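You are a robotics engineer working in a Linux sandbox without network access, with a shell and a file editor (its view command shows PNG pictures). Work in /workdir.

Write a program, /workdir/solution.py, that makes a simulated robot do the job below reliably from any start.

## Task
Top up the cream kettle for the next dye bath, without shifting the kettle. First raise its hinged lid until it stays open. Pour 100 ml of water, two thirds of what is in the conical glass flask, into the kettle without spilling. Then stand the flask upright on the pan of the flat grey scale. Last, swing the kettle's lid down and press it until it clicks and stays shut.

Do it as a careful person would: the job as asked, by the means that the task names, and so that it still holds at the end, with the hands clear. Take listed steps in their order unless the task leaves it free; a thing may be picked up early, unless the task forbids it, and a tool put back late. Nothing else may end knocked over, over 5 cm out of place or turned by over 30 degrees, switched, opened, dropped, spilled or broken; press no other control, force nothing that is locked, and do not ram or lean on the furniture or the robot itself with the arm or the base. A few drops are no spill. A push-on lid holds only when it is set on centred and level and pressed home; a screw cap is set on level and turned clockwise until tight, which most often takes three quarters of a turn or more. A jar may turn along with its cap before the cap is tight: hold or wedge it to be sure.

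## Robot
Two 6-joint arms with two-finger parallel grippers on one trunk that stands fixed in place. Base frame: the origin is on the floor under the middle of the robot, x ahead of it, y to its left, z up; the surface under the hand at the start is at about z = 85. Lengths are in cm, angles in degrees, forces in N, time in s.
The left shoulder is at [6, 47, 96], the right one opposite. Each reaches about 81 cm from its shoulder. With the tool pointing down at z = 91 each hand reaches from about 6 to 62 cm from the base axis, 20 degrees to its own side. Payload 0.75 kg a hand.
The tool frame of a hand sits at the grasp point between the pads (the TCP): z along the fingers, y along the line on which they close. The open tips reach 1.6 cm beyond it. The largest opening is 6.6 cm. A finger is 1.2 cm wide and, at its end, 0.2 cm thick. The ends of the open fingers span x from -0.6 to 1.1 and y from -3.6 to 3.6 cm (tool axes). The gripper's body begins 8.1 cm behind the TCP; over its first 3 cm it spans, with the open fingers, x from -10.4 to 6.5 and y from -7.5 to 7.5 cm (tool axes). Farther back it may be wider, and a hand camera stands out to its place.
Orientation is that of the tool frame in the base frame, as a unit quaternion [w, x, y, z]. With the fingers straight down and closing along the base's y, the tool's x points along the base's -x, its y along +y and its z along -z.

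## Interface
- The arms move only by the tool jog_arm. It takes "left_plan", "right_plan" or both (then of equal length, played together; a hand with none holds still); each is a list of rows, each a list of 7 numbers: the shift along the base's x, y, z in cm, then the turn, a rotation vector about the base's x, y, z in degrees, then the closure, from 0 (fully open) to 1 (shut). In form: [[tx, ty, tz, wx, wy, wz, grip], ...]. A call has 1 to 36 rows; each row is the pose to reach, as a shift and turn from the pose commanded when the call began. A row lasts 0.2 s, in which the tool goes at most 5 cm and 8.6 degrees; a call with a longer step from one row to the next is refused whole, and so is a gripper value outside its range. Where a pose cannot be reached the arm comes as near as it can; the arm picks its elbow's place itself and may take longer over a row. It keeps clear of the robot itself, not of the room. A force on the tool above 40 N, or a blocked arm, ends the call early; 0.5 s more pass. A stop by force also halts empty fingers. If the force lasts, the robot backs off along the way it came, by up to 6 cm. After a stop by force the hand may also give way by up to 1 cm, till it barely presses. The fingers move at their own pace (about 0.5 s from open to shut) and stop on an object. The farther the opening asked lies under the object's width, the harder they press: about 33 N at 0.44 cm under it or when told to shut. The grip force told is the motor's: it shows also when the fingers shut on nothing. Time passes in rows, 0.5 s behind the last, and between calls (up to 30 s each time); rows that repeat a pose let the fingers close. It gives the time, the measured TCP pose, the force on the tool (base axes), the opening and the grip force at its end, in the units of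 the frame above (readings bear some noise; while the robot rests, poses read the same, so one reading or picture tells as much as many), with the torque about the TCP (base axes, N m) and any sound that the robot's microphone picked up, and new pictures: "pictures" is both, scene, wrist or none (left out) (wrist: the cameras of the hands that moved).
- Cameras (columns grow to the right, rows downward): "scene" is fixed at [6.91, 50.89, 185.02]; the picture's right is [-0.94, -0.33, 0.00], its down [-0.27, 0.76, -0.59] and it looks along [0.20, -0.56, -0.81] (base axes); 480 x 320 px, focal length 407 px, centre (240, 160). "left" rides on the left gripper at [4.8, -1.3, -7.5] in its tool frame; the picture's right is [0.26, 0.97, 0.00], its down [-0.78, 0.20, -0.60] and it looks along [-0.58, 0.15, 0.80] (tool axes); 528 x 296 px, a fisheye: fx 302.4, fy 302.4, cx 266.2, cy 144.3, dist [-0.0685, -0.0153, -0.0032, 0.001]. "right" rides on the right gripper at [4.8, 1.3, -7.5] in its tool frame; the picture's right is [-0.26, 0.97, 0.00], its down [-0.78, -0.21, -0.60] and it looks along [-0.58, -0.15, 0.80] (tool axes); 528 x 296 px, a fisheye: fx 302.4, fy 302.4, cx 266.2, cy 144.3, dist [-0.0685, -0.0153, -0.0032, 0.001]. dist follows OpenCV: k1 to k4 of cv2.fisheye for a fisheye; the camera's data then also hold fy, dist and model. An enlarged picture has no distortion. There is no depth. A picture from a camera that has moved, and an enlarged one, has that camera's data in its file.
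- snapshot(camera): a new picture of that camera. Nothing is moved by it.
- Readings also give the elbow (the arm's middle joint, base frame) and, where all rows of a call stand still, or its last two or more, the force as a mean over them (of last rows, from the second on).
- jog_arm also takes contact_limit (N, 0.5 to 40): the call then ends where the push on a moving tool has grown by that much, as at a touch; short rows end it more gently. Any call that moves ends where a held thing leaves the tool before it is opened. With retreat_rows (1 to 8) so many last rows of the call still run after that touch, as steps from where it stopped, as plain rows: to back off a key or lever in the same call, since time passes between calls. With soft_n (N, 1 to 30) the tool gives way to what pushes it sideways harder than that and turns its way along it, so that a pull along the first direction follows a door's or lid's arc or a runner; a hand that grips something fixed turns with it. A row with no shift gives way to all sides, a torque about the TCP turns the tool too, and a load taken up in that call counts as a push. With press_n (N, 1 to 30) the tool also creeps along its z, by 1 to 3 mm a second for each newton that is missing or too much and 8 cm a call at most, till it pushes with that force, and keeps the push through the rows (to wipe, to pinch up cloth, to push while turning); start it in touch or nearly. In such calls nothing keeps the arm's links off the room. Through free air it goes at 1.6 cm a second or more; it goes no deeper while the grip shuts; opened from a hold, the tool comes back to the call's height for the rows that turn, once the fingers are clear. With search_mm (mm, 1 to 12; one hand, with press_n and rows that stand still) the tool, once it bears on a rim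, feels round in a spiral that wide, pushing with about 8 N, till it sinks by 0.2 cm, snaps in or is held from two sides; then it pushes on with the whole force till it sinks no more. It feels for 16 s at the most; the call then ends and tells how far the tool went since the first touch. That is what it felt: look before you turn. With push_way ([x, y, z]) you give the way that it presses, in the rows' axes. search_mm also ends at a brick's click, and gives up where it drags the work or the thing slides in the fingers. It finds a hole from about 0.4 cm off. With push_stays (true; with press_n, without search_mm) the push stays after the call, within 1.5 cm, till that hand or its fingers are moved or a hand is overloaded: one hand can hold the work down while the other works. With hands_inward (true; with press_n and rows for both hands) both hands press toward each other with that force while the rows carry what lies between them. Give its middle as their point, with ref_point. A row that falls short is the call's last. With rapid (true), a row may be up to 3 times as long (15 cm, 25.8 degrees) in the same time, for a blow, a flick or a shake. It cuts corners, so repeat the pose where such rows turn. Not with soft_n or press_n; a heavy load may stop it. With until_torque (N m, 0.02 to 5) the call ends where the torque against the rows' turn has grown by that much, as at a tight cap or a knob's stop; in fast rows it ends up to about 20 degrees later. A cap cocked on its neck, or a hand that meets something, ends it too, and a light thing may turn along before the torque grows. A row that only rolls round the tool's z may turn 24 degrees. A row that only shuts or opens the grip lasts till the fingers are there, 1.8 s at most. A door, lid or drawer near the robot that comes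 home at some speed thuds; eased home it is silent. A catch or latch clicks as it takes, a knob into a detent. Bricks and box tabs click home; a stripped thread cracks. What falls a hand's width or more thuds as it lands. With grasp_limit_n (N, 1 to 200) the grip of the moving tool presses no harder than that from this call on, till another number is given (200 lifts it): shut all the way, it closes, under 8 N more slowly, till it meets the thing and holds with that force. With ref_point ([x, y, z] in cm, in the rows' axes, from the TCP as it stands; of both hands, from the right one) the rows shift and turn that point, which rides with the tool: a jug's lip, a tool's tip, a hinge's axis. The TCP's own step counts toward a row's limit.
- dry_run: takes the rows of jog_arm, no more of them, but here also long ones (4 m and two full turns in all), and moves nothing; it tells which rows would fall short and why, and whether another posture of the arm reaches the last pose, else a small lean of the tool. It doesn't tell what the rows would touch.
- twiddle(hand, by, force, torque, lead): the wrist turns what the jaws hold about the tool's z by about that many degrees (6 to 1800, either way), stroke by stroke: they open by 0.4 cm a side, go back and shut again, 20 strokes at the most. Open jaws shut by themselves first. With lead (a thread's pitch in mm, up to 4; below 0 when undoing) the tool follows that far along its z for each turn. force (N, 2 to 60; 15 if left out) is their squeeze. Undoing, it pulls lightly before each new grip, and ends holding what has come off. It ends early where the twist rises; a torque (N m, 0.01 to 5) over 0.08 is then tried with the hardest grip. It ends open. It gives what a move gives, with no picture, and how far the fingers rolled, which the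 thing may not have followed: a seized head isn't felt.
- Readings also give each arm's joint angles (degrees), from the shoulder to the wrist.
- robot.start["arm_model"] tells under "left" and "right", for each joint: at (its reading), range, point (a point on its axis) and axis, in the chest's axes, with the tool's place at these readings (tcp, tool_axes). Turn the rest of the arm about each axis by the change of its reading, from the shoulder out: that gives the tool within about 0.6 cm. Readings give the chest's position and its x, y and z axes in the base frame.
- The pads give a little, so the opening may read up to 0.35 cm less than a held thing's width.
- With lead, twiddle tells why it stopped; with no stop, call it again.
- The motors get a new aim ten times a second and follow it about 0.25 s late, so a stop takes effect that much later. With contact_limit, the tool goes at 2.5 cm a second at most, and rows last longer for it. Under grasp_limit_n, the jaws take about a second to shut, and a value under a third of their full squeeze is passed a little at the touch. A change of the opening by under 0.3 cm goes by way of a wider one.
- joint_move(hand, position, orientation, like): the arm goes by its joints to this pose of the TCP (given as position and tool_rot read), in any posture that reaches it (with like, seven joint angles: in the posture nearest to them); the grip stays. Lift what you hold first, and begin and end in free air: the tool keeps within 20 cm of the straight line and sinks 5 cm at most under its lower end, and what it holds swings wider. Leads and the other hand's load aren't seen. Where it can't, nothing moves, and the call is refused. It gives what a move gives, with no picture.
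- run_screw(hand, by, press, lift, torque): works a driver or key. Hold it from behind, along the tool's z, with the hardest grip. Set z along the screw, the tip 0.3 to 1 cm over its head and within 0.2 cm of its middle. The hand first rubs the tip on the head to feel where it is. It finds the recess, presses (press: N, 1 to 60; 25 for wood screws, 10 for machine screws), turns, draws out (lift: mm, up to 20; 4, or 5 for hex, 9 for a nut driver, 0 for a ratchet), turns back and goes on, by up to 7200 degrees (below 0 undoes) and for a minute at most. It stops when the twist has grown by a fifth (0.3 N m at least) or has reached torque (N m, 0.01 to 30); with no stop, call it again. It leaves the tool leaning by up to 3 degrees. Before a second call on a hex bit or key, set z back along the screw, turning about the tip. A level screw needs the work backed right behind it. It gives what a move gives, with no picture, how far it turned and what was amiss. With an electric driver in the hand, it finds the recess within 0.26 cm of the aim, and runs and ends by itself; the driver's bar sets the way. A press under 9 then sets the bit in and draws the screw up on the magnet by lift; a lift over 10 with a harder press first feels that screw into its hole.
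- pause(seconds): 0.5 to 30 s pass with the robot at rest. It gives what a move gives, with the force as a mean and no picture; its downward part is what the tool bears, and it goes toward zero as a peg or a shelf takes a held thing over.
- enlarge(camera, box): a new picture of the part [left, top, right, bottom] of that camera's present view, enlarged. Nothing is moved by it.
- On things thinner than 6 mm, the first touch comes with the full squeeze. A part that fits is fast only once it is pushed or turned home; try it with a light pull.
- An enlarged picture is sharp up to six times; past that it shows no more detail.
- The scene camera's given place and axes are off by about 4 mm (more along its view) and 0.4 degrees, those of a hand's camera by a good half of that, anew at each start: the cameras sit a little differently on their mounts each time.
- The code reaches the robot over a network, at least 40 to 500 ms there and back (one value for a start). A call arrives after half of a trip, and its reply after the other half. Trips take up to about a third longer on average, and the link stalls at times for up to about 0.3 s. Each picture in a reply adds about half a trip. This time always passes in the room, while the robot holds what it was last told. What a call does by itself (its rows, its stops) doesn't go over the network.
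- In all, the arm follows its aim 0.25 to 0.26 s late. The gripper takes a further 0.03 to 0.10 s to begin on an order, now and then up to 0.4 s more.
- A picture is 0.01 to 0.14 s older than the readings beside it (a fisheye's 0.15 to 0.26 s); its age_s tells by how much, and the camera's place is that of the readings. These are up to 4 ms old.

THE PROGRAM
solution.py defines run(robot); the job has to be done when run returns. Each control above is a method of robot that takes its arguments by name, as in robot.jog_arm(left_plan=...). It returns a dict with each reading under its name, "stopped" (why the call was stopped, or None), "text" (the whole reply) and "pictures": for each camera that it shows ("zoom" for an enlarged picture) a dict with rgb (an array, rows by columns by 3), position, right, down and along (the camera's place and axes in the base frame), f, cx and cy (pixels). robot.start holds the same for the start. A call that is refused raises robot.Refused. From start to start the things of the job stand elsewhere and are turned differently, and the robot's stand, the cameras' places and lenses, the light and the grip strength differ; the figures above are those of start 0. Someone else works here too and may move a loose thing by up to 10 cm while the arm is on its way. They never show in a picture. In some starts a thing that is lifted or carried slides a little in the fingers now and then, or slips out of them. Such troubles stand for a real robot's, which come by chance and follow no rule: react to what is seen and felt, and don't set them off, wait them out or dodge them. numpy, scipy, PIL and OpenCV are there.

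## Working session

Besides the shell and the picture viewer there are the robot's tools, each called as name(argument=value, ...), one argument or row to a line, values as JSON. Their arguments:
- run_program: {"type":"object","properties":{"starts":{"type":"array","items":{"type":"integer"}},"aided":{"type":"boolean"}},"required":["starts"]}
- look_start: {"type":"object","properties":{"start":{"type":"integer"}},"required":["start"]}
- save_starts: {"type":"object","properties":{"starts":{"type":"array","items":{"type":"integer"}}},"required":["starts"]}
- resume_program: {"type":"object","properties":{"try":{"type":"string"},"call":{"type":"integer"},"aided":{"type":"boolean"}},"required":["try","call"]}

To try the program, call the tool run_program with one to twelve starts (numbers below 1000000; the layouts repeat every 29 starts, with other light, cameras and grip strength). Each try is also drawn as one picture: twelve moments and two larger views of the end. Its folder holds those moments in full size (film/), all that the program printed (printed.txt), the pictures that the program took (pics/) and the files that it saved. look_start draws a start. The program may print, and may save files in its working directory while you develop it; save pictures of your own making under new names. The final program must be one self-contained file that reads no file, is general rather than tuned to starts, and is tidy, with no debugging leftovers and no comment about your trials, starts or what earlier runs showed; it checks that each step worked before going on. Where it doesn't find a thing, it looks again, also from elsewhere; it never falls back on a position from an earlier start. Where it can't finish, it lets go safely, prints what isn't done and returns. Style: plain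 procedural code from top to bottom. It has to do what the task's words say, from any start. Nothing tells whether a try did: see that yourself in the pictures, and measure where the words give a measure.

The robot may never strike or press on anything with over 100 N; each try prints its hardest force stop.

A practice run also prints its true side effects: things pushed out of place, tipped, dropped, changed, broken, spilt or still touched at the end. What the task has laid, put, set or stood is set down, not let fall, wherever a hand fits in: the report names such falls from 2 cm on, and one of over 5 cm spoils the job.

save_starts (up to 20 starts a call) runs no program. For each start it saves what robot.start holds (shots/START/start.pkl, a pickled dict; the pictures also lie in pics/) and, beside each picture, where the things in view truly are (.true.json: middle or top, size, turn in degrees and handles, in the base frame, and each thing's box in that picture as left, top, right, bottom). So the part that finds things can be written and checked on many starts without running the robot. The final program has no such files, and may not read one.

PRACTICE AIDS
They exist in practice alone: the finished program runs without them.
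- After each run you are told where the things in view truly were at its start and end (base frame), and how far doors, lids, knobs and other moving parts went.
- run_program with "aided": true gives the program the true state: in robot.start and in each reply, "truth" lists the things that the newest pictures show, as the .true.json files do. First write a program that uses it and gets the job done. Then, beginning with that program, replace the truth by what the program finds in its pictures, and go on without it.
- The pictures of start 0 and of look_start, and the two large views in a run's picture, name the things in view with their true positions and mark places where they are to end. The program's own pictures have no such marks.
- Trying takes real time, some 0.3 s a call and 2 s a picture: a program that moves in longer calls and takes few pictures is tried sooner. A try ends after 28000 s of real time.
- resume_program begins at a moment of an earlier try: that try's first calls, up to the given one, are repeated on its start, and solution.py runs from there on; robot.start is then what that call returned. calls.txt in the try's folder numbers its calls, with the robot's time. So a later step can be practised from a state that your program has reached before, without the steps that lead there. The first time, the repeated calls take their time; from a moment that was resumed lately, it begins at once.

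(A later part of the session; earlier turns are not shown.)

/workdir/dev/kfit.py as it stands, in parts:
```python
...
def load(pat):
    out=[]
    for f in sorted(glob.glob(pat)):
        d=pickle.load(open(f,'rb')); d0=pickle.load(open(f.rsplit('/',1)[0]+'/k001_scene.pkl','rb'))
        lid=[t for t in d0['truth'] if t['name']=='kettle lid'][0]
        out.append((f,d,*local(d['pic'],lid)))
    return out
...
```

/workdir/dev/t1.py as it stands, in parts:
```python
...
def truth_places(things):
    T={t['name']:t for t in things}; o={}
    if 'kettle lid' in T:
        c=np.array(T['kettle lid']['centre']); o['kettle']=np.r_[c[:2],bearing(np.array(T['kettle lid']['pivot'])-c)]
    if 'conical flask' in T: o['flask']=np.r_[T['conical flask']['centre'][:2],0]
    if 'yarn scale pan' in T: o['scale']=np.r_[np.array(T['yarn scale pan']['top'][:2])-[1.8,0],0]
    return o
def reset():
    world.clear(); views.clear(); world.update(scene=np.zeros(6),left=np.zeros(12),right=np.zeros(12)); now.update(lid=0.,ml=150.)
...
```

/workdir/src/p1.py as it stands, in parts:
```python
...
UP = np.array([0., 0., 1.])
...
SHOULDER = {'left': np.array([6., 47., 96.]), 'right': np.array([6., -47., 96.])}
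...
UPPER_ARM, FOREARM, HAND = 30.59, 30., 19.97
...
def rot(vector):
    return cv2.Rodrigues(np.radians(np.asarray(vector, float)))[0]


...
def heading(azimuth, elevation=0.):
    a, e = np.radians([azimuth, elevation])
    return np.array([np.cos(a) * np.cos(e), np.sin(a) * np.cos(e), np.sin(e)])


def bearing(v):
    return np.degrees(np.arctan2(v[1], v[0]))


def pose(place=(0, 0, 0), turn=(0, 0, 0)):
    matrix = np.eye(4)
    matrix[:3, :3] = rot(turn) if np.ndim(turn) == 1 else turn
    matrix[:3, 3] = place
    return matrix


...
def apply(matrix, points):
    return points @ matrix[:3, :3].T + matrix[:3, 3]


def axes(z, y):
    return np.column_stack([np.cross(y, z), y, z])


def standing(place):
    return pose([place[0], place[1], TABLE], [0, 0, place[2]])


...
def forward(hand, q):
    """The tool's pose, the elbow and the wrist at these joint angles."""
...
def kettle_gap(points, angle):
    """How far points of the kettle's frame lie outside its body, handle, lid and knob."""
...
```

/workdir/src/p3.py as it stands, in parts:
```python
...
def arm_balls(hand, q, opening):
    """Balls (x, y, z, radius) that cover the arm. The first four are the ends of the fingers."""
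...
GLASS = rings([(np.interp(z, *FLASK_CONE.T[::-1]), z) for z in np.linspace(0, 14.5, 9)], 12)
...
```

```bash
cd /workdir; cat src/p4.py src/p5.py; cat dev/hook.py dev/b.sh dev/ed.py dev/t1.py dev/t7.py
```

```text
# ----------------------------------------------------------------------------------- the lid

BACK_OFF = pose([0, 0, -6.])


def on_knob(hold, angle, off=0):
    return pose(np.zeros(3) + off) @ standing(world['kettle']) @ lid_turn(angle) @ hold


def lid_plan(hand, first, last):
    """The easiest way to pinch the knob and swing the lid: its cost, the hold and the first posture."""
    best = np.inf, None, None
    angles = np.linspace(first, last, 9)
    for azimuth, slope, flip in itertools.product(range(0, 360, 15), (18, 28, 45), (1, -1)):
        turn = axes(-heading(azimuth, slope), flip * heading(azimuth + 90))
        hold = pose(KNOB - .1 * UP - turn @ [.25, 0, .7], turn)
        swing = [on_knob(hold, angle) for angle in angles]
        for q in inverse(hand, swing[0] @ BACK_OFF):
            path = trace(hand, q, [swing[0] @ BACK_OFF, *swing, swing[-1] @ BACK_OFF])
            if not path:
                continue
            cost = abs(np.diff(path[1:-1], axis=0)).sum(0) @ [1, 1, 1, 1, 1, .5] + .1 * abs(q - PARKED).sum()
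            if cost < best[0] and all(clearance(hand, p, 4.6, angle, at='kettle') > .9
                                      for p, angle in zip(path, [first, *angles, last])):
                best = cost, hold, q
    return best


def lid_angle(pic):
    """How far the lid stands open in a picture, or None if the picture does not tell."""
    seen = inv(camera_pose(pic, world)) @ standing(world['kettle'])
    body = fit(pic, seen, lambda eye: body_edges(eye, now['lid']), MIDDLE['kettle'], [.3] * 3 + [.4] * 3, (5, 3))
    seen = body['seen'] if body['quality'] > GOOD['kettle'] else seen

    def score(angle):
        _, uv, normal = in_picture(pic, seen, lid_edges(inv(seen)[:3, 3], angle))
        way = np.round(bearing(normal.T) / 15).astype(int) % 12
        return edge_maps(pic)[way, uv[:, 1].astype(int), uv[:, 0].astype(int)].sum() / (len(uv) + 20)

    angles = np.arange(-1., 90, 1)
    scores = np.array([score(angle) for angle in angles])
    return angles[scores.argmax()], scores


def pinch_knob(hand, hold, angle):
    """Centres the open fingers on the knob by sight and shuts them.

    Gives how far from its reckoned place the knob was seen, or None if it is not held.
    """
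    move(hand, on_knob(hold, angle) @ pose([0, 0, -2.5]))
    settle(hand, on_knob(hold, angle) @ pose([0, 0, -2.5]), .3)
    off = np.zeros(3)
    for attempt in range(6):
        if move(hand, on_knob(hold, angle, off))['stopped']:
            return None
        settle(hand, on_knob(hold, angle, off))
        pic = photograph(hand)
        camera, kettle = camera_pose(pic, world), standing(world['kettle'])
        found = fit(pic, inv(camera) @ pose(off) @ kettle, lambda eye: lid_edges(eye, angle), KNOB[2],
                    [.15] * 3 + [.2] * 3, (12, 8, 5, 3))
        if found['quality'] > .2:
            off = apply((camera @ found['seen'] - kettle) @ lid_turn(angle), KNOB)
        if (abs(difference(on_knob(hold, angle, off), tool_pose(hand), 0)[:3]) < [.17, .08, .3]).all():
            break
    grip(hand, 0, grasp_limit_n=10)
    return off if 1.8 < now[hand + '_gripper_width'] < 2.6 else None


def swing(hand, hold, first, last, off):
    angles = np.linspace(first, last, int(abs(last - first) / 3) + 2)[1:]
    path = trace(hand, joints(hand), [on_knob(hold, angle, off) for angle in angles], strict=False)
    need(path, f'the {hand} arm cannot follow the lid')
    return drive(hand, path, free=False)


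# --------------------------------------------------------------------------------- the flask

def neck_hold(slope):
    """The tool's pose in the flask's frame: on the neck, sloping down, with the camera on top."""
    turn = axes(heading(0, -slope), heading(-90))
    return pose(12.6 * UP - turn @ [.25, 0, -.3], turn)


def raised(flask, by):
    return pose(by * UP) @ flask


def on_pan(azimuth):
    return pose(apply(standing(world['scale']), PAN), [0, 0, azimuth])


def pouring(style, tilt):
    """The flask's pose as it tips sideways, its lip coming in over the kettle's mouth."""
    azimuth, side, height, back, above = style
    lip = apply(standing(world['kettle']), np.array([-.8, 0, height]))
    early = max(0, 1 - tilt / 70)
    return (pose(lip, [0, 0, azimuth]) @ pose([0, side * (.8 + back * early), above * early], [side * tilt, 0, 0])
            @ pose([0, side * 1.8, -14.5]))


def carry_path(q, flasks, hold, gap):
    """Joint angles that take the held flask in straight lines through these poses, or None."""
    line = [flask @ hold for a, b in zip(flasks, flasks[1:]) for flask in between(a, b, 2., 5.)]
    path = trace('right', q, line)
    if path and all(clearance('right', p, 3.4, load=inv(hold)) > gap for p in path[::2]):
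        return path
    return None


def over(a, b):
    """Poses that go from a to b, first up or last down."""
    top = max(a[2, 3], b[2, 3])
    return [a, raised(a, top - a[2, 3]), raised(b, top - b[2, 3]), b]


def pour_plans(hold):
    """The ways to tip the flask over the kettle, best first, each with its upright posture."""
    plans = []
    radial = bearing(world['kettle'] - SHOULDER['right'])
    for azimuth, side in itertools.product(radial + np.arange(-100, 101, 10), (1, -1)):
        for height, (back, above) in itertools.product((23., 24., 25., 26.5), ((12, 3), (7, 8), (0, 13))):
            style = azimuth, side, height, back, above
            tools = [pouring(style, tilt) @ hold for tilt in (100, 90, 80, 70, 56, 42, 28, 14, 0)]
            paths = [trace('right', q, tools) for q in inverse('right', tools[0])]
            for path in filter(None, paths):
                gap = 2.5
                for q in path:
                    gap = min(gap, clearance('right', q, 3.4, load=inv(hold)))
                    if gap < 1.2:
                        break
                else:
                    ease = min(abs(np.array(path)[:, 4]).min(), np.array(path)[:, 2].min() - 10, 30)
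                    plans.append((gap - .4 * height + .06 * ease - .01 * abs(azimuth - radial), style, path[-1]))
    return [plan[1:] for plan in sorted(plans, key=lambda plan: -plan[0])]


def set_down_plan(q, flask, hold):
    """The poses that take the flask from this one to above the pan, or None."""
    for turn in sorted(range(-120, 121, 15), key=abs):
        goal = on_pan(bearing(flask[:, 0]) + turn)
        way = over(flask, raised(goal, 4))
        path = carry_path(q, way + [goal], hold, 1.2)
        if path and trace('right', path[-1], between(goal @ hold, goal @ hold @ FROM_FLASK)):
            return way
    return None


FROM_FLASK = pose([0, 0, -8.])


def flask_plan():
    """How to take, carry, tip and set down the flask: hold, its pose, first posture, style."""
    for slope in (20, 30, 12):
        hold = neck_hold(slope)
        grasps = []
        for azimuth in range(-180, 180, 12):
            flask = standing([*world['flask'][:2], azimuth])
            tools = [flask @ hold @ FROM_FLASK, flask @ hold, raised(flask, 5) @ hold]
            for path in filter(None, [trace('right', q, tools) for q in inverse('right', tools[0])]):
                if min(clearance('right', q, at='flask') for q in path) > 2:
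                    grasps.append((flask, path))
        for style, upright in pour_plans(hold)[:25]:
            ready = pouring(style, 0)
            for flask, path in sorted(grasps, key=lambda grasp: norm(grasp[1][1] - upright))[:6]:
                way = carry_path(path[-1], over(raised(flask, 5), ready), hold, 1.2)
                if way and abs(way[-1] - upright).max() < 1 and set_down_plan(upright, ready, hold):
                    return hold, flask, path[0], style
    return None




# ======== DEV HOOK
import pickle as _pk, time as _tm
_log=open('log.txt','w'); _n=[0]
def L(*a):
    print(f"[{now.get('t',0):.1f}]",*[np.round(x,2).tolist() if isinstance(x,(np.ndarray,float,list)) else x for x in a],file=_log,flush=True)
def truth_places(things):
    T={t['name']:t for t in things}; o={}
    if 'kettle lid' in T:
        c=np.array(T['kettle lid']['centre']); o['lid']=T['kettle lid']['now']
    if 'kettle' in T: k=T['kettle']; o['kettle']=np.r_[(np.array(k['centre'])-2.8*heading(k['yaw']))[:2],k['yaw']]
    if 'conical flask' in T: o['flask']=np.r_[T['conical flask']['centre'],T['conical flask']['tilt']]
    if 'yarn scale pan' in T: o['scale']=np.r_[np.array(T['yarn scale pan']['top'][:2])-[1.8,0],0]
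    return o
def TR(): return {k:np.round(v,1).tolist() for k,v in truth_places(now.get('truth',[])).items()}
_call=call
def call(name,**a):
    _q0=read_joints(a.get('hand','left'))
    try: r=_call(name,**a)
    except Exception as e: L('REFUSED',name,str(e)[:300]); raise
    extra=[l for l in r['text'].split('\n') if l and not l.startswith(('left_','right_','chest','t:','truth','left joints','right joints'))]
    if name not in('snapshot','enlarge'):
        h=a.get('hand') or ('left' if 'left_plan' in a else 'right')
        L(' call',_n[0]+1,name,h,len(a.get(h+'_plan',[])),'q',read_joints(h).round().astype(int),'F',now[h+'_contact_force'],'w',now[h+'_gripper_width'],now[h+'_grip_force'],r['stopped'] or '',' | '.join(extra)[:300])
    _n[0]+=1
    if name=='joint_move' and not r['stopped']:
        j=a['like']; s=SIDE[h]; print(h,*_q0.round(2),s*j[0],j[1]+11.3,j[3]-11.2,s*j[4],j[5],s*j[6],*read_joints(h).round(2),file=_lag,flush=True)
    return r
_lag=open('lag.txt','w')
_drive=drive
def drive(hand,path,**k):
    q0=read_joints(hand); r=_drive(hand,path,**k)
    L('  drive miss',difference(forward(hand,path[-1])[0],tool_pose(hand),0),'dq',read_joints(hand)-q0,'lag',now[hand+' aim']-read_joints(hand)); return r
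_fit=fit; _k=[0]
def fit(pic,seen,shape,middle,slack,*a,**k):
    r=_fit(pic,seen,shape,middle,slack,*a,**k); _k[0]+=1
    im=cv2.resize(pic['rgb'],None,fx=2,fy=2,interpolation=cv2.INTER_CUBIC)
    for u,v in in_picture(pic,r['seen'],shape(inv(r['seen'])[:3,3]))[1]*2: cv2.circle(im,(int(u),int(v)),1,(255,0,0),-1)
    cv2.imwrite(f'f{_k[0]:03d}_{pic["camera"]}.jpg',im[...,::-1]); L(' fit',_k[0],pic['camera'],middle,'q',float(r['quality'])); return r
_photograph=photograph
def photograph(camera,*a):
    pic=_photograph(camera,*a)
    _pk.dump(dict(pic={k:v for k,v in pic.items() if k not in('layers','maps')},world=dict(world),now={k:v for k,v in now.items() if k not in('robot','pictures') and 'picture' not in k}),open(f'k{_n[0]:03d}_{camera}.pkl','wb')); return pic
_remember=remember
def remember(pic,thing,found):
    _remember(pic,thing,found); L(' remember',thing,world[thing],pic['camera'],world[pic['camera']],'misfit',[float(round(norm(misfit(v,world)),1)) for v in views],TR().get(thing,''))
def begin(robot):
    now.clear(); world.clear(); views.clear()
    now.update(robot.start, robot=robot, lid=0., ml=FULL_ML)
    world.update(scene=np.zeros(6), left=np.zeros(12), right=np.zeros(12))
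    for hand in SIDE:
        now.update({hand + ' grip': 0., hand + ' aim': read_joints(hand), hand + ' lead': np.zeros((3, 6))})
        now[hand + ' picture'] = prepare(hand, robot.start['pictures'][hand])
def restore(robot,f):
    w,v,n=_pk.load(open('/workdir/runs/'+f,'rb')); world.update(w); views.extend(v); now.update(n); now.update(robot=robot)
def save(tag):
    _pk.dump((dict(world),list(views),{k:v for k,v in now.items() if k not in('robot','pictures','truth')}),open(f'state_{tag}.pkl','wb')); L('SAVED',tag,'after call',_n[0])
#!/bin/bash
cd /workdir; cat src/p[0-9].py dev/hook.py "$@" > solution.py; python3 -c "import ast;ast.parse(open('solution.py').read())"
def sub(f,a,b,n=1):
    f='/workdir/'+f; s=open(f).read(); assert s.count(a)>=1,('missing',a[:60]); assert n==0 or s.count(a)==n,('many',a[:60]); open(f,'w').write(s.replace(a,b))
def cut(f,a,b,new):
    f='/workdir/'+f; s=open(f).read(); i=s.index(a); j=s.index(b,i+1) if b else len(s); open(f,'w').write(s[:i]+new+s[j:])
import sys,json,pickle,time; sys.path.insert(0,'/workdir/dev')
exec(open('/workdir/src/p1.py').read()+open('/workdir/src/p2.py').read())
def truth_places(things):
    T={t['name']:t for t in things}; o={}
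    if 'kettle lid' in T:
        c=np.array(T['kettle lid']['centre']); o['kettle']=np.r_[c[:2],bearing(np.array(T['kettle lid']['pivot'])-c)]
    if 'conical flask' in T: o['flask']=np.r_[T['conical flask']['centre'][:2],0]
    if 'yarn scale pan' in T: o['scale']=np.r_[np.array(T['yarn scale pan']['top'][:2])-[1.8,0],0]
    return o
def reset():
    world.clear(); views.clear(); world.update(scene=np.zeros(6),left=np.zeros(12),right=np.zeros(12)); now.update(lid=0.,ml=150.)
def draw(pic,seen,edge,s=2):
    im=cv2.resize(pic['rgb'],None,fx=s,fy=s,interpolation=cv2.INTER_CUBIC)
    for u,v in in_picture(pic,seen,edge)[1]*s: cv2.circle(im,(int(u),int(v)),1,(255,0,0),-1)
    return im
if __name__=='__main__':
  for s in range(40):
    reset(); d=pickle.load(open(f'/workdir/shots/{s}/start.pkl','rb')); now.update(d)
    P=truth_places(json.load(open(f'/workdir/shots/{s}/pics/000_scene.true.json'))['things']); pic=prepare('scene',d['pictures']['scene']); line=f'{s}'
    for th in P:
        t=time.time(); C=candidates(pic,th); e=[norm((c-P[th])[:2]) for c in C]; k=int(np.argmin(e))
        line+=f' | {th} #{k} {e[k]:.1f} {C[k][2]:.0f} {time.time()-t:.1f}s'
    print(line)
from t1 import *
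import glob
exec(''.join(open(f).read() for f in sorted(glob.glob('/workdir/src/p[3-5].py'))))
for s in range(29):
    reset(); world.update(truth_places(json.load(open(f'/workdir/shots/{s}/pics/000_scene.true.json'))['things']))
    t=time.time(); c=[lid_plan(h,0,82)[0] for h in SIDE]; t1=time.time(); now['lid']=82.; P=flask_plan()
    print(s,world['kettle'].round().astype(int),world['flask'][:2].round().astype(int),np.round(c),f'{t1-t:.1f}s',P and (round(np.degrees(np.arcsin(-P[0][2,2]))),round(bearing(P[1][:,0])),P[2].round().astype(int).tolist(),np.round(P[3],1).tolist()),f'{time.time()-t1:.1f}s',flush=True)
```

```bash
cd /workdir; cat runs/015_start3/log.txt | cut -c1-330 | head -60; cat dev/x4.py dev/t8.py; python3 - <<'E'
import pickle
d=pickle.load(open('shots/0/start.pkl','rb'))
import json
print(d['arm_model']['right'])
print(open('shots/0/pics/000_scene.true.json').read()[:2500])
E
```

```text
[1.9]  call 1 joint_move left 0 q [0, -11, 70, 0, 85, -75] F [-0.3, -0.5, -7.0] w 6.61 0.0  
[3.8]  call 2 joint_move left 0 q [1, -15, 60, -1, 60, -150] F [0.1, 1.3, -8.7] w 6.61 0.0  
[3.8] DRY -150 1 every row is in reach
[5.9]  call 3 joint_move left 0 q [0, -15, 74, -1, 20, -149] F [3.6, 0.0, 8.7] w 6.61 0.1  
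[5.9] REFUSED joint_move it found no way there; nothing moved
[5.9] DRY -150 -1 every row is in reach
[8.4]  call 4 joint_move left 0 q [0, -15, 60, 0, 60, -120] F [-4.4, 1.3, -15.0] w 6.61 0.0  
[8.4] DRY -120 1 every row is in reach
[10.6]  call 5 joint_move left 0 q [0, -15, 73, 0, 21, -120] F [8.2, -0.6, 12.7] w 6.61 0.0  
[10.6] REFUSED joint_move it found no way there; nothing moved
[10.6] DRY -120 -1 every row is in reach
[13.0]  call 6 joint_move left 0 q [0, -15, 60, 0, 60, -90] F [1.6, 2.6, -8.4] w 6.61 0.0  
[13.0] DRY -90 1 every row is in reach
[15.2]  call 7 joint_move left 0 q [0, -15, 73, 0, 20, -90] F [2.5, -0.3, 9.5] w 6.61 0.1  
[15.2] REFUSED joint_move it found no way there; nothing moved
[15.2] DRY -90 -1 every row is in reach
[17.6]  call 8 joint_move left 0 q [0, -15, 60, 0, 60, -60] F [-5.2, 1.8, -14.9] w 6.61 0.0  
[17.6] DRY -60 1 every row is in reach
[19.7]  call 9 joint_move left 0 q [0, -15, 73, 1, 21, -60] F [7.6, -0.9, 13.4] w 6.61 0.1  
[19.7] REFUSED joint_move it found no way there; nothing moved
[19.7] DRY -60 -1 every row is in reach
[22.1]  call 10 joint_move left 0 q [0, -15, 60, 0, 60, -45] F [1.8, 1.7, -9.9] w 6.61 0.0  
[22.1] DRY -45 1 every row is in reach
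[24.3]  call 11 joint_move left 0 q [0, -15, 74, 0, 20, -44] F [1.5, 0.0, 8.1] w 6.61 0.1  
[24.3] REFUSED joint_move it found no way there; nothing moved
[24.3] DRY -45 -1 every row is in reach
[26.7]  call 12 joint_move left 0 q [0, -14, 60, 0, 60, -30] F [-4.7, 0.6, -14.8] w 6.61 0.1  
[26.7] DRY -30 1 every row is in reach
[28.9]  call 13 joint_move left 0 q [0, -15, 74, 0, 20, -30] F [8.3, -0.2, 12.6] w 6.61 0.1  
[28.9] REFUSED joint_move it found no way there; nothing moved
[28.9] DRY -30 -1 every row is in reach
[31.3]  call 14 joint_move left 0 q [0, -15, 60, 0, 60, 0] F [0.3, -1.7, -10.1] w 6.61 0.1  
[31.3] DRY 0 1 every row is in reach
[33.4]  call 15 joint_move left 0 q [0, -15, 73, 0, 21, 0] F [2.1, -1.8, 9.3] w 6.61 0.1  
[33.4] REFUSED joint_move it found no way there; nothing moved
[33.4] DRY 0 -1 every row is in reach
[35.8]  call 16 joint_move left 0 q [0, -15, 60, 0, 60, 30] F [-5.5, -2.3, -16.5] w 6.61 0.1  
[35.8] DRY 30 1 every row is in reach
[38.0]  call 17 joint_move left 0 q [0, -15, 73, -1, 21, 31] F [8.5, -0.5, 12.4] w 6.61 0.0  
[38.0] REFUSED joint_move it found no way there; nothing moved
[38.0] DRY 30 -1 every row is in reach
[40.5]  call 18 joint_move left 0 q [0, -15, 60, 0, 60, 45] F [1.5, -0.4, -8.5] w 6.61 0.1  
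[40.5] DRY 45 1 every row is in reach
[42.6]  call 19 joint_move left 0 q [0, -15, 73, 0, 21, 45] F [2.7, 0.7, 9.0] w 6.61 0.1  
[42.6] REFUSED joint_move it found no way there; nothing moved
[42.6] DRY 45 -1 every row is in reach
[45.1]  call 20 joint_move left 0 q [0, -15, 60, 0, 60, 60] F [-2.1, 2.2, -11.3] w 6.61 0.0  
[45.1] DRY 60 1 every row is in reach
[47.2]  call 21 joint_move left 0 q [0, -15, 74, 0, 20, 61] F [2.3, 0.6, 9.2] w 6.61 0.1  
[47.2] REFUSED joint_move it found no way there; nothing moved
[47.2] DRY 60 -1 every row is in reach
[49.6]  call 22 joint_move left 0 q [0, -15, 60, 0, 60, 90] F [-3.8, -2.6, -13.5] w 6.61 0.1  
[49.6] DRY 90 1 every row is in reach
[51.8]  call 23 joint_move left 0 q [0, -15, 73, 0, 20, 90] F [2.4, 1.1, 8.7] w 6.61 0.1  
[51.8] REFUSED joint_move it found no way there; nothing moved
[51.8] DRY 90 -1 every row is in reach
[54.2]  call 24 joint_move left 0 q [0, -15, 60, 0, 60, 120] F [-3.8, 2.9, -12.6] w 6.61 0.1  
[54.2] DRY 120 1 every row is in reach
[56.3]  call 25 joint_move left 0 q [0, -15, 73, 1, 20, 119] F [2.0, 1.3, 9.3] w 6.61 0.1  
[56.3] REFUSED joint_move it found no way there; nothing moved
def run(robot):
    begin(robot); hand='left'
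    for q5 in (-150,-120,-90,-60,-45,-30,0,30,45,60,90,120,150):
        out=[]
        for sg,lim,base in ((1,126,np.array([0,-15,60,0,60,q5.__float__()])),(-1,105,np.array([0,-15,100,0,-60,q5.__float__()]))):
            travel(hand,base); T0=forward(hand,now[hand+' aim'])[0]; A=np.arange(80,lim,3)
            rows=[[*(T-T0)[:3,3],*rotvec(T@inv(T0)),0] for T in [forward(hand,np.r_[now[hand+' aim'][:4],sg*a,q5])[0] for a in A]]
            t=robot.dry_run(left_plan=np.array(rows).tolist())['text']; L('DRY',q5,sg,t[:330])
from t1 import *
import glob
exec(''.join(open(f).read() for f in sorted(glob.glob('/workdir/src/p[3-5].py'))))
for s in (0,1,2,8,9,11,12,13,14,15,17,19,20,22):
    reset(); world.update(truth_places(json.load(open(f'/workdir/shots/{s}/pics/000_scene.true.json'))['things'])); now['lid']=82.
    hold=neck_hold(20); G=[]
    for az in range(-180,180,12):
        flask=standing([*world['flask'][:2],az]); tools=[flask@hold@FROM_FLASK,flask@hold,raised(flask,5)@hold]
        for path in filter(None,[trace('right',q,tools) for q in inverse('right',tools[0])]):
            if min(clearance('right',q,at='flask') for q in path)>2: G.append((az-round(bearing(world['flask']-SHOULDER['right'])),int(np.sign(path[0][4]))))
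    rad=bearing(world['kettle']-SHOULDER['right']); P=pour_plans(hold); S={}
    for st,q in P:
        k=(round(st[0]-rad),st[1],int(np.sign(q[4]))); S[k]=min(S.get(k,99),st[2])
    print(s,'rel yaw',round((world['kettle'][2]-rad+180)%360-180),'G',sorted({g[0] for g in G}),'P',dict(sorted(S.items())))
{'at': [-0.07, -19.3, 0.0, 90.75, -0.09, 108.92, -0.2], 'range': [[-175.0, 175.0], [-104.0, 70.0], [0.0, 0.0], [2.0, 178.0], [-175.0, 175.0], [-105.0, 126.0], [-175.0, 175.0]], 'point': [[6.0, -47.0, -4.81], [6.0, -47.0, 0.0], [6.0, -47.0, 0.0], [1.71, -46.99, 30.28], [20.67, -47.02, 36.65], [30.15, -47.03, 39.83], [30.08, -47.05, 29.35]], 'axis': [[0.0, 0.0, 1.0], [0.0013, 1.0, 0.0], [0.0, 0.0, 0.0], [0.0013, 1.0, 0.0], [0.948, -0.0012, 0.3182], [0.0018, 1.0, -0.0014], [-0.0065, -0.0014, -1.0]], 'slides': [False, False, False, False, False, False, False], 'tcp': [30.03, -47.06, 19.85], 'tool_axes': [[-1.0, -0.001, 0.0057], [-0.001, 1.0, -0.0014], [-0.0057, -0.0014, -1.0]]}
{"time_s": 0.0, "things": [{"name": "kettle lid", "centre": [38.3, 14.6, 104.9], "handles": [[39.8, 13.9, 107.2]], "moves": "turns", "axis": [-0.44, -0.9, 0.0], "pivot": [33.1, 17.2, 104.9], "now": -0.0, "shut_open": [0.0, 82.0], "box": [132, 186, 185, 233]}, {"name": "conical flask", "centre": [32.4, -34.5, 92.2], "size": [8.4, 8.4, 14.5], "yaw": 39.0, "tilt": 0, "foot_top_z": [85.0, 99.5], "box": [240, 82, 266, 129]}, {"name": "kettle", "centre": [35.8, 15.9, 94.8], "size": [21.9, 15.6, 19.6], "yaw": 154.0, "tilt": 0, "foot_top_z": [85.0, 104.6], "handles": [[27.4, 20.0, 96.3]], "box": [132, 186, 205, 275]}, {"name": "yarn scale pan", "top": [45.8, -10.0, 86.8], "size": [14.6, 14.0], "yaw": -90.0}, {"name": "wad of wool waste", "centre": [29.5, -45.5, 85.7], "size": [3.2, 3.2, 1.4], "yaw": 10.0, "tilt":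 0, "foot_top_z": [85.0, 86.4], "box": [266, 92, 277, 102]}, {"name": "wad of wool waste", "centre": [35.0, -48.5, 85.7], "size": [3.2, 3.2, 1.4], "yaw": -40.0, "tilt": 0, "foot_top_z": [85.0, 86.4]}, {"name": "wad of wool waste", "centre": [41.0, -46.5, 85.7], "size": [3.2, 3.2, 1.4], "yaw": -90.0, "tilt": 0, "foot_top_z": [85.0, 86.4], "box": [235, 83, 246, 91]}, {"name": "kettle switch", "centre": [37.9, 25.6, 87.2], "handles": [[37.9, 26.1, 87.6]], "moves": "turns", "axis": [-1.0, -0.06, 0.0], "pivot": [38.1, 21.7, 87.2], "now": -0.0, "shut_open": [0.0, 14.0], "box": [145, 270, 160, 291]}, {"name": "empty paper tube", "centre": [50.0, -59.0, 86.4], "size": [3.0, 3.0, 28.0], "yaw": 90.0, "tilt": 90, "foot_top_z": [84.8, 88.0], "box": [210, 32, 244, 85]}, {"name": "lint roller", "centre": [60.2, -29.9, 87.6], "size": [22.0, 2.9, 2.9], "yaw": 0.0, "tilt": 9, "foot_top_z": [85.9, 89.2], "handles": [[54.5, -29.9, 87.6]], "box": [165, 98, 200, 113]}, {"name": "yarn scale tare button", "centre": [35.4, -15.5, 86.9], "handles": [[35.4, -15.5, 87.1]], "moves": "slides", "axis": [0.0, 0.0, -1.0], "now": -0.0, "shut_open": [0.0, 0.2]}, {"name": "threaded madder yarn cop", "centre": [70.0, -54.0, 101.8], "size": [5.1, 5.1, 28.0], "yaw": -90.0, "tilt": 0, "foot_top_z": [87.8, 115.8], "box": [156, 0, 177, 53]}]}
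```

View /workdir/start0/pics/000_scene.png

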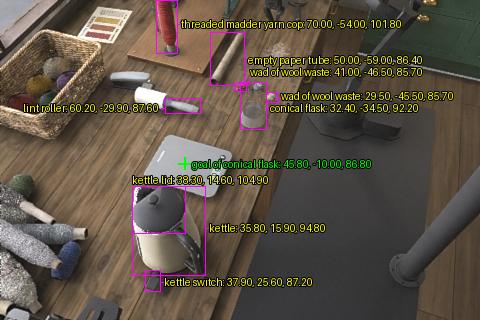

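```bash
cd /workdir/dev; cat > t9.py <<'E'
from t1 import *
for s in range(29):
    reset(); P=truth_places(json.load(open(f'/workdir/shots/{s}/pics/000_scene.true.json'))['things'])
    k=P['kettle']; r=k[:2]-SHOULDER['right'][:2]; l=k[:2]-SHOULDER['left'][:2]; f=P['flask'][:2]-SHOULDER['right'][:2]
    w=lambda a:int((a+180)%360-180)
    print(s,k.round().astype(int),'R d %.0f lid rel %d'%(norm(r),w(k[2]-bearing(r))),'L d %.0f rel %d'%(norm(l),w(k[2]-bearing(l))),'flask d %.0f az %.0f'%(norm(f),bearing(f)),'scale',P['scale'][:2])
E
python3 t9.py; cd ..; cat runs/*/lag.txt | awk '$12<5' | head; grep -h REFUSED runs/0{07,08,09,10,11,12,13,14}*/log.txt | head
```

```text
0 [ 38  15 153] R d 70 lid rel 91 L d 46 rel -161 flask d 29 az 25 scale [ 44. -10.]
1 [35  9 -7] R d 63 lid rel -69 L d 48 rel 46 flask d 27 az 15 scale [ 44. -20.]
2 [ 48  14 -66] R d 74 lid rel -121 L d 53 rel -27 flask d 34 az 26 scale [ 49. -15.]
3 [38 12 72] R d 67 lid rel 10 L d 48 rel 120 flask d 26 az 28 scale [ 44. -15.]
4 [30  3 -1] R d 55 lid rel -64 L d 51 rel 60 flask d 35 az 14 scale [ 44. -20.]
5 [30 10 10] R d 62 lid rel -56 L d 44 rel 66 flask d 26 az 23 scale [ 44. -15.]
6 [32  6  7] R d 59 lid rel -56 L d 49 rel 64 flask d 29 az 48 scale [ 44. -15.]
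7 [39 10 72] R d 66 lid rel 12 L d 50 rel 119 flask d 35 az 24 scale [ 44. -10.]
8 [ 38  10 -24] R d 66 lid rel -85 L d 49 rel 24 flask d 29 az 1 scale [ 44. -20.]
9 [45 10  5] R d 69 lid rel -51 L d 53 rel 48 flask d 32 az 22 scale [ 49. -15.]
10 [32 17 32] R d 69 lid rel -35 L d 40 rel 80 flask d 40 az 34 scale [ 44. -10.]
11 [29  5  7] R d 57 lid rel -59 L d 48 rel 68 flask d 21 az 15 scale [ 44. -15.]
12 [ 32  16 -74] R d 69 lid rel -141 L d 40 rel -24 flask d 29 az 17 scale [ 44. -15.]
13 [  38   16 -137] R d 71 lid rel 159 L d 44 rel -92 flask d 28 az 16 scale [ 44. -15.]
14 [ 44  16 111] R d 74 lid rel 52 L d 49 rel 150 flask d 35 az 10 scale [ 44. -15.]
15 [ 42  11 124] R d 68 lid rel 65 L d 51 rel 168 flask d 33 az 16 scale [ 49. -15.]
16 [ 36  12 -66] R d 67 lid rel -128 L d 46 rel -16 flask d 33 az 21 scale [ 44. -15.]
17 [  34   15 -157] R d 68 lid rel 137 L d 42 rel -107 flask d 41 az 29 scale [ 44. -10.]
18 [44  8 19] R d 67 lid rel -36 L d 54 rel 64 flask d 33 az 21 scale [ 49. -15.]
19 [ 45  10 -92] R d 69 lid rel -147 L d 53 rel -48 flask d 29 az 2 scale [ 44. -20.]
20 [  38   11 -125] R d 66 lid rel 174 L d 48 rel -76 flask d 36 az 8 scale [ 44. -15.]
21 [  38   15 -152] R d 70 lid rel 145 L d 46 rel -107 flask d 31 az 32 scale [ 44. -15.]
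22 [ 33  11 106] R d 64 lid rel 40 L d 45 rel 159 flask d 24 az 24 scale [ 44. -20.]
23 [38  3  7] R d 59 lid rel -50 L d 55 rel 61 flask d 20 az 3 scale [ 44. -20.]
24 [33 12 88] R d 65 lid rel 22 L d 44 rel 140 flask d 33 az 20 scale [ 44. -10.]
25 [37 14 -3] R d 68 lid rel -66 L d 45 rel 44 flask d 36 az 27 scale [ 49. -15.]
26 [32  6 71] R d 59 lid rel 7 L d 49 rel 128 flask d 25 az 15 scale [ 44. -15.]
27 [39 13 29] R d 68 lid rel -32 L d 47 rel 75 flask d 36 az 33 scale [ 49. -10.]
28 [34 11 21] R d 64 lid rel -42 L d 46 rel 73 flask d 32 az 13 scale [ 44. -15.]
right 62.2 0.5 113.1 80.1 17.6 32.1 85.26682168054893 -1.0886291349162391 106.61496650660733 70.46049191657298 -25.027110100551944 71.42183209579622 84.9 0.0 107.6 70.5 -24.4 71.2
right 85.2 -0.1 107.4 70.4 -24.9 71.6 74.81264861771459 8.63031265973209 94.21736996363121 70.25639280402913 -6.0 77.86667212776412 74.9 8.6 95.2 71.5 -6.1 76.6
right 43.7 0.9 106.9 100.7 27.4 82.8 65.32843438824798 10.159967309895224 87.6491661858521 106.16167835904986 -15.163574281133098 66.23633048561132 65.0 10.2 88.8 105.7 -14.6 66.9
right 65.0 10.2 88.8 105.7 -14.6 66.9 85.59898238868732 27.808878389412165 66.28176774691674 110.04985496080411 -49.692107964849534 44.24873514758036 85.3 27.9 67.5 110.0 -49.0 44.8
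right 85.4 28.0 67.4 110.0 -49.1 44.8 85.71322654468429 37.57322074037982 48.179126264935334 113.76475713140358 -71.7719834257925 74.93452073675829 85.6 38.0 48.8 114.1 -71.8 74.1
right 85.6 38.0 48.8 114.1 -71.8 74.1 86.02645308936857 47.146441480759634 28.958252529870702 117.52951426280717 -94.443966851585 105.06904147351656 85.9 47.4 30.0 117.7 -94.0 104.9
right 85.9 47.4 30.0 117.7 -94.0 105.2 85.32724931704655 32.5754355377461 51.63634536254624 113.51777807747179 -80.92379733046953 111.36739215731117 85.6 35.5 51.2 113.9 -81.5 111.0
right 85.6 35.5 51.2 113.9 -81.5 111.0 84.7544986340931 17.750871075492203 73.27269072509247 109.33555615494356 -67.84759466093904 117.53478431462234 84.9 20.1 73.1 109.8 -68.2 117.4
right 84.9 20.1 73.1 109.8 -68.2 117.4 84.18174795113964 2.926306613238303 94.90903608763873 105.15333423241535 -54.771391991408564 123.70217647193351 84.4 5.0 94.5 105.7 -55.4 123.3
right 84.4 4.9 94.8 105.7 -55.3 123.4 77.55938167388658 7.557052572927633 103.98947284119697 47.11986245085183 -39.34347927832194 118.45105035903266 77.7 7.6 104.0 47.5 -39.3 118.8
[99.8] REFUSED joint_move it found no way there; nothing moved
[17.8] REFUSED joint_move it found no way there; nothing movedgrep: runs/007*/log.txt: No such file or directory
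grep: runs/009*/log.txt: No such file or directory
grep: runs/010*/log.txt: No such file or directory
grep: runs/014*/log.txt: No such file or directory
```

```bash
cd /workdir/dev; cat > t10.py <<'E'
from t1 import *
exec(open('/workdir/src/p3.py').read())
reset()
q0=np.array([0,0,90,0,30,0.]); T0=forward('right',q0)[0]; B=arm_balls('right',q0,3.4)[:21]; B[:,:3]=apply(inv(T0),B[:,:3])
# signed distance grid for the kettle with open lid
g=np.arange(-30,30.01,.5); zz=np.arange(5,50.01,.5)
P=np.stack(np.meshgrid(g,g,zz,indexing='ij'),-1).reshape(-1,3)
SD=np.minimum(kettle_gap(P,82.),norm(P-[-6.3,0,17.7],axis=1)-2.4).reshape(len(g),len(g),len(zz)).astype(np.float32)
def sd(p):
    i=np.clip(np.round((p-[-30,-30,5])*2).astype(int),0,np.array(SD.shape)-1); return SD[i[...,0],i[...,1],i[...,2]]
def hold(s,up,z):
    turn=axes(heading(0,-s),heading(-90*up)); return pose(z*UP-turn@[.25,0,-.3],turn)
K=[truth_places(json.load(open(f'/workdir/shots/{s}/pics/000_scene.true.json'))['things'])['kettle'] for s in range(29)]
AZ=np.arange(0,360,10); RZ=np.array([rot([0,0,a]) for a in AZ])
OFF=np.array([[0,0,0]]+[1.5*heading(a) for a in range(0,360,45)])
HS=np.array([21,22,23,24,25,26,28,30,32,34,36])
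def study(H,rolls):
    best=np.full(29,99.)
    for side in (1,-1):
      for roll in rolls:
        pts=[];wr=[]
        for tilt in (70,82,95):
            F=pose([0,side*.8,0],[side*tilt,0,0])@pose([0,side*1.8,-14.5])@pose(turn=[0,0,side*roll])
            pts.append(np.vstack([np.c_[apply(F@H,B[:,:3]),B[:,3]],np.c_[apply(F,GLASS),np.zeros(len(GLASS))]])); wr.append(apply(F@H,np.array([0,0,-HAND])))
        pts=np.vstack(pts); wr=np.array(wr)
        p=np.einsum('aij,nj->ani',RZ,pts[:,:3]); w=np.einsum('aij,nj->ani',RZ,wr)
        for h in HS:
            gap=(sd(p[None]+OFF[:,None,None]+[0,0,h])-pts[:,3]).min(-1)
            ww=w[None]+OFF[:,None,None]+[0,0,h]
            for s,k in enumerate(K):
                if best[s]<=h: continue
                d=norm(apply(standing(k),ww)-SHOULDER['right'],axis=-1).max(-1)
                if ((gap>1.1)&(d<59)).any(): best[s]=h
    return best.astype(int)
print(' '*22,*[f'{s:2d}' for s in range(29)])
for up in (1,-1):
  for z in (12.4,7):
    for s in (0,10,20,30,45):
      for rolls in ((0,),(-30,-15,0,15,30)):
        print(f'{up:2d} z{z:4} s{s:2d} rolls{len(rolls)}'.ljust(22),*[f'{b:2d}' for b in study(hold(s,up,z),rolls)],flush=True)
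E
time python3 t10.py
```

```text
                        0  1  2  3  4  5  6  7  8  9 10 11 12 13 14 15 16 17 18 19 20 21 22 23 24 25 26 27 28
 1 z12.4 s 0 rolls1    25 25 25 25 25 25 25 25 25 25 25 25 30 34 25 25 25 25 25 30 34 28 25 25 25 25 25 25 25
 1 z12.4 s 0 rolls5    23 23 25 23 23 23 23 23 23 23 23 23 26 34 23 23 23 25 23 28 34 26 23 23 23 23 23 23 23
 1 z12.4 s10 rolls1    24 24 32 24 24 24 24 24 24 24 24 24 30 36 24 24 24 24 24 32 36 28 24 24 24 24 24 24 24
 1 z12.4 s10 rolls5    23 23 32 23 23 23 23 23 23 23 23 23 30 34 23 23 24 24 23 30 32 28 23 23 23 23 23 23 23
 1 z12.4 s20 rolls1    24 24 99 24 24 24 24 24 24 24 24 24 32 36 24 24 24 28 24 34 36 30 24 24 24 24 24 24 24
 1 z12.4 s20 rolls5    23 23 99 23 23 23 23 23 23 23 23 23 30 36 23 23 24 28 23 32 32 28 23 23 23 23 23 23 23
 1 z12.4 s30 rolls1    24 24 99 24 24 24 24 24 24 24 24 24 32 34 24 24 24 30 24 34 34 30 24 24 24 24 24 24 24
 1 z12.4 s30 rolls5    23 23 99 23 23 23 23 23 23 23 23 23 32 34 23 23 24 30 23 34 34 30 23 23 23 23 23 23 23
 1 z12.4 s45 rolls1    25 25 99 25 25 25 25 25 25 25 25 25 36 99 99 25 32 30 25 99 36 99 25 25 25 25 25 25 25
 1 z12.4 s45 rolls5    23 23 99 23 23 23 23 23 23 23 23 23 36 99 30 23 30 30 23 99 34 99 23 23 23 23 23 23 23
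 1 z   7 s 0 rolls1    22 22 22 22 22 22 22 22 22 22 22 22 22 22 22 22 22 22 22 22 22 22 22 22 22 22 22 22 22
 1 z   7 s 0 rolls5    22 22 22 22 22 22 22 22 22 22 22 22 22 22 22 22 22 22 22 22 22 22 22 22 22 22 22 22 22
 1 z   7 s10 rolls1    22 22 22 22 22 22 22 22 22 22 22 22 22 28 22 22 22 22 22 22 28 22 22 22 22 22 22 22 22
 1 z   7 s10 rolls5    22 22 22 22 22 22 22 22 22 22 22 22 22 28 22 22 22 22 22 22 28 22 22 22 22 22 22 22 22
 1 z   7 s20 rolls1    22 22 22 22 22 22 22 22 22 22 22 22 22 22 22 22 22 22 22 22 30 22 22 22 22 22 22 22 22
 1 z   7 s20 rolls5    22 22 22 22 22 22 22 22 22 22 22 22 22 22 22 22 22 22 22 22 28 22 22 22 22 22 22 22 22
 1 z   7 s30 rolls1    24 24 25 25 24 24 24 25 24 25 25 24 25 36 25 24 24 24 25 25 36 25 25 24 25 24 25 25 24
 1 z   7 s30 rolls5    22 22 25 22 22 22 22 22 22 22 22 22 22 36 25 23 22 22 22 22 30 22 22 22 22 23 22 22 22
 1 z   7 s45 rolls1    26 26 99 26 26 26 26 26 26 26 26 26 26 99 99 26 26 26 26 99 36 99 26 26 26 26 26 26 26
 1 z   7 s45 rolls5    24 23 99 22 22 23 22 22 23 25 25 22 26 99 99 24 24 24 23 30 36 30 22 22 22 24 22 23 22
-1 z12.4 s 0 rolls1    25 25 25 25 25 25 25 25 25 25 25 25 25 25 25 25 25 25 25 25 25 25 25 25 25 25 25 25 25
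-1 z12.4 s 0 rolls5    23 23 24 23 23 23 23 23 23 23 23 23 24 25 23 23 24 24 23 24 25 24 23 23 23 23 23 23 23
-1 z12.4 s10 rolls1    24 24 25 24 24 24 24 24 24 24 24 24 25 34 24 24 24 24 24 25 34 25 24 24 24 24 24 24 24
-1 z12.4 s10 rolls5    23 23 24 23 23 23 23 23 23 23 23 23 24 34 23 23 24 24 23 24 32 24 23 23 23 23 23 23 23
-1 z12.4 s20 rolls1    24 24 28 24 24 24 24 24 24 24 24 24 28 36 24 24 24 28 24 28 36 28 24 24 24 24 24 24 24
-1 z12.4 s20 rolls5    23 23 28 23 23 23 23 23 23 23 23 23 26 36 23 23 24 26 23 28 34 28 23 23 23 23 23 23 23
-1 z12.4 s30 rolls1    24 24 99 24 24 24 24 24 24 24 24 24 30 99 24 24 26 28 24 32 36 36 24 24 24 24 24 24 24
-1 z12.4 s30 rolls5    23 23 99 23 23 23 23 23 23 23 23 23 28 99 24 23 26 28 23 32 34 36 23 23 23 23 23 23 23
-1 z12.4 s45 rolls1    26 26 99 26 26 26 26 26 26 26 26 26 99 99 99 26 30 36 26 99 36 99 26 26 26 26 26 26 26
-1 z12.4 s45 rolls5    24 23 99 23 23 23 23 23 24 24 24 23 99 99 30 24 30 36 23 99 34 99 23 23 23 24 23 23 23
-1 z   7 s 0 rolls1    22 22 22 22 22 22 22 22 22 22 22 22 22 23 22 22 22 22 22 23 23 23 22 22 22 22 22 22 22
-1 z   7 s 0 rolls5    22 22 22 22 22 22 22 22 22 22 22 22 22 23 22 22 22 22 22 23 23 23 22 22 22 22 22 22 22
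-1 z   7 s10 rolls1    24 22 30 22 22 22 22 22 22 22 22 22 30 30 22 22 24 30 22 30 30 30 22 22 22 22 22 22 22
-1 z   7 s10 rolls5    24 22 30 22 22 22 22 22 22 22 22 22 28 28 22 22 24 28 22 28 28 28 22 22 22 22 22 22 22
-1 z   7 s20 rolls1    25 24 99 24 24 24 24 24 25 24 24 24 32 32 24 24 25 32 24 32 32 32 24 24 24 24 24 24 24
-1 z   7 s20 rolls5    24 22 99 22 22 22 22 22 23 22 22 22 30 32 24 22 25 30 22 30 30 30 22 22 22 22 22 22 22
-1 z   7 s30 rolls1    26 25 99 25 25 25 25 25 26 25 25 25 34 99 26 26 34 34 25 34 36 34 25 25 25 26 25 25 25
-1 z   7 s30 rolls5    25 22 99 22 22 22 22 22 23 23 22 22 32 99 26 23 30 32 22 32 32 32 22 22 22 23 22 22 22
-1 z   7 s45 rolls1    99 28 99 28 28 28 28 28 28 28 28 28 99 99 99 28 34 99 28 99 36 99 28 28 28 28 28 28 28
-1 z   7 s45 rolls5    34 23 99 23 23 23 23 23 25 25 25 23 34 99 99 25 34 34 23 99 36 99 23 23 23 25 23 23 23
real	0m20.009s
user	0m18.684s
sys	0m0.315s
```

```bash
cd /workdir/dev; sed -i '/^for up in/,$d' t10.py; cat >> t10.py <<'E'
for z,s in ((12.4,0),(12.4,3),(11.5,5),(11.5,10),(10.8,10),(10,15),(9.3,18),(9,20),(8.3,24),(7,30)):
    H=hold(s,1,z); low=(apply(H,B[:,:3])[:,2]-B[:,3]).min()
    for rolls in ((0,),(-15,0,15)):
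        print(f'low{low:4.1f} z{z:4} s{s:2d} r{len(rolls)}'.ljust(22),*[f'{b:2d}' for b in study(H,rolls)],flush=True)
E
time python3 t10.py
```

```text
                        0  1  2  3  4  5  6  7  8  9 10 11 12 13 14 15 16 17 18 19 20 21 22 23 24 25 26 27 28
low 1.3 z12.4 s 0 r1   25 25 25 25 25 25 25 25 25 25 25 25 30 34 25 25 25 25 25 30 34 28 25 25 25 25 25 25 25
low 1.3 z12.4 s 0 r3   23 23 25 23 23 23 23 23 23 23 23 23 28 34 23 23 23 25 23 28 34 26 23 23 23 23 23 23 23
low 1.8 z12.4 s 3 r1   25 25 25 25 25 25 25 25 25 25 25 25 30 34 25 25 25 25 25 32 34 28 25 25 25 25 25 25 25
low 1.8 z12.4 s 3 r3   23 23 25 23 23 23 23 23 23 23 23 23 28 34 23 23 23 25 23 28 32 26 23 23 23 23 23 23 23
low 1.3 z11.5 s 5 r1   25 25 25 25 25 25 25 25 25 25 25 25 30 34 25 25 25 25 25 32 34 28 25 25 25 25 25 25 25
low 1.3 z11.5 s 5 r3   24 23 25 23 23 23 23 23 24 23 23 23 30 34 24 23 24 25 23 30 34 28 23 23 23 23 23 23 23
low 2.2 z11.5 s10 r1   25 25 32 25 25 25 25 25 25 25 25 25 32 30 25 25 25 25 25 32 34 28 25 25 25 25 25 25 25
low 2.2 z11.5 s10 r3   24 23 32 23 23 23 23 23 24 23 23 23 30 30 24 24 24 25 23 30 32 28 23 23 23 24 23 23 23
low 1.5 z10.8 s10 r1   25 25 25 25 25 25 25 25 25 25 25 25 25 32 25 25 25 25 25 32 34 28 25 25 25 25 25 25 25
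low 1.5 z10.8 s10 r3   24 23 25 23 23 23 23 23 24 23 23 23 25 32 24 23 24 25 23 30 32 28 23 23 23 23 23 23 23
low 1.7 z  10 s15 r1   25 25 25 25 25 25 25 25 25 25 25 25 25 30 25 25 25 25 25 32 30 28 25 25 25 25 25 25 25
low 1.7 z  10 s15 r3   24 24 25 24 24 24 24 24 24 24 24 24 25 30 24 24 24 25 24 30 30 28 24 24 24 24 24 24 24
low 1.7 z 9.3 s18 r1   25 25 25 25 25 25 25 25 25 25 25 25 25 30 25 25 25 25 25 25 30 30 25 25 25 25 25 25 25
low 1.7 z 9.3 s18 r3   24 23 25 23 23 23 23 23 24 23 23 23 25 28 24 24 24 24 23 25 28 28 23 23 23 24 23 23 23
low 1.8 z   9 s20 r1   25 25 25 25 25 25 25 25 25 25 25 25 25 34 25 25 25 25 25 25 34 25 25 25 25 25 25 25 25
low 1.8 z   9 s20 r3   24 23 25 23 23 23 23 23 24 23 23 23 25 30 24 24 24 24 23 25 30 25 23 23 23 24 23 23 23
low 2.0 z 8.3 s24 r1   25 25 25 25 25 25 25 25 25 25 25 25 25 36 25 25 25 25 25 25 30 25 25 25 25 25 25 25 25
low 2.0 z 8.3 s24 r3   23 23 25 23 23 23 23 23 23 23 23 23 23 32 25 24 23 23 23 25 30 25 23 23 23 24 23 23 23
low 2.0 z   7 s30 r1   24 24 25 25 24 24 24 25 24 25 25 24 25 36 25 24 24 24 25 25 36 25 25 24 25 24 25 25 24
low 2.0 z   7 s30 r3   22 22 25 22 22 22 22 22 22 22 22 22 22 36 25 23 22 22 22 22 30 22 22 22 22 23 22 22 22
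real	0m6.000s
user	0m5.954s
sys	0m0.241s
```

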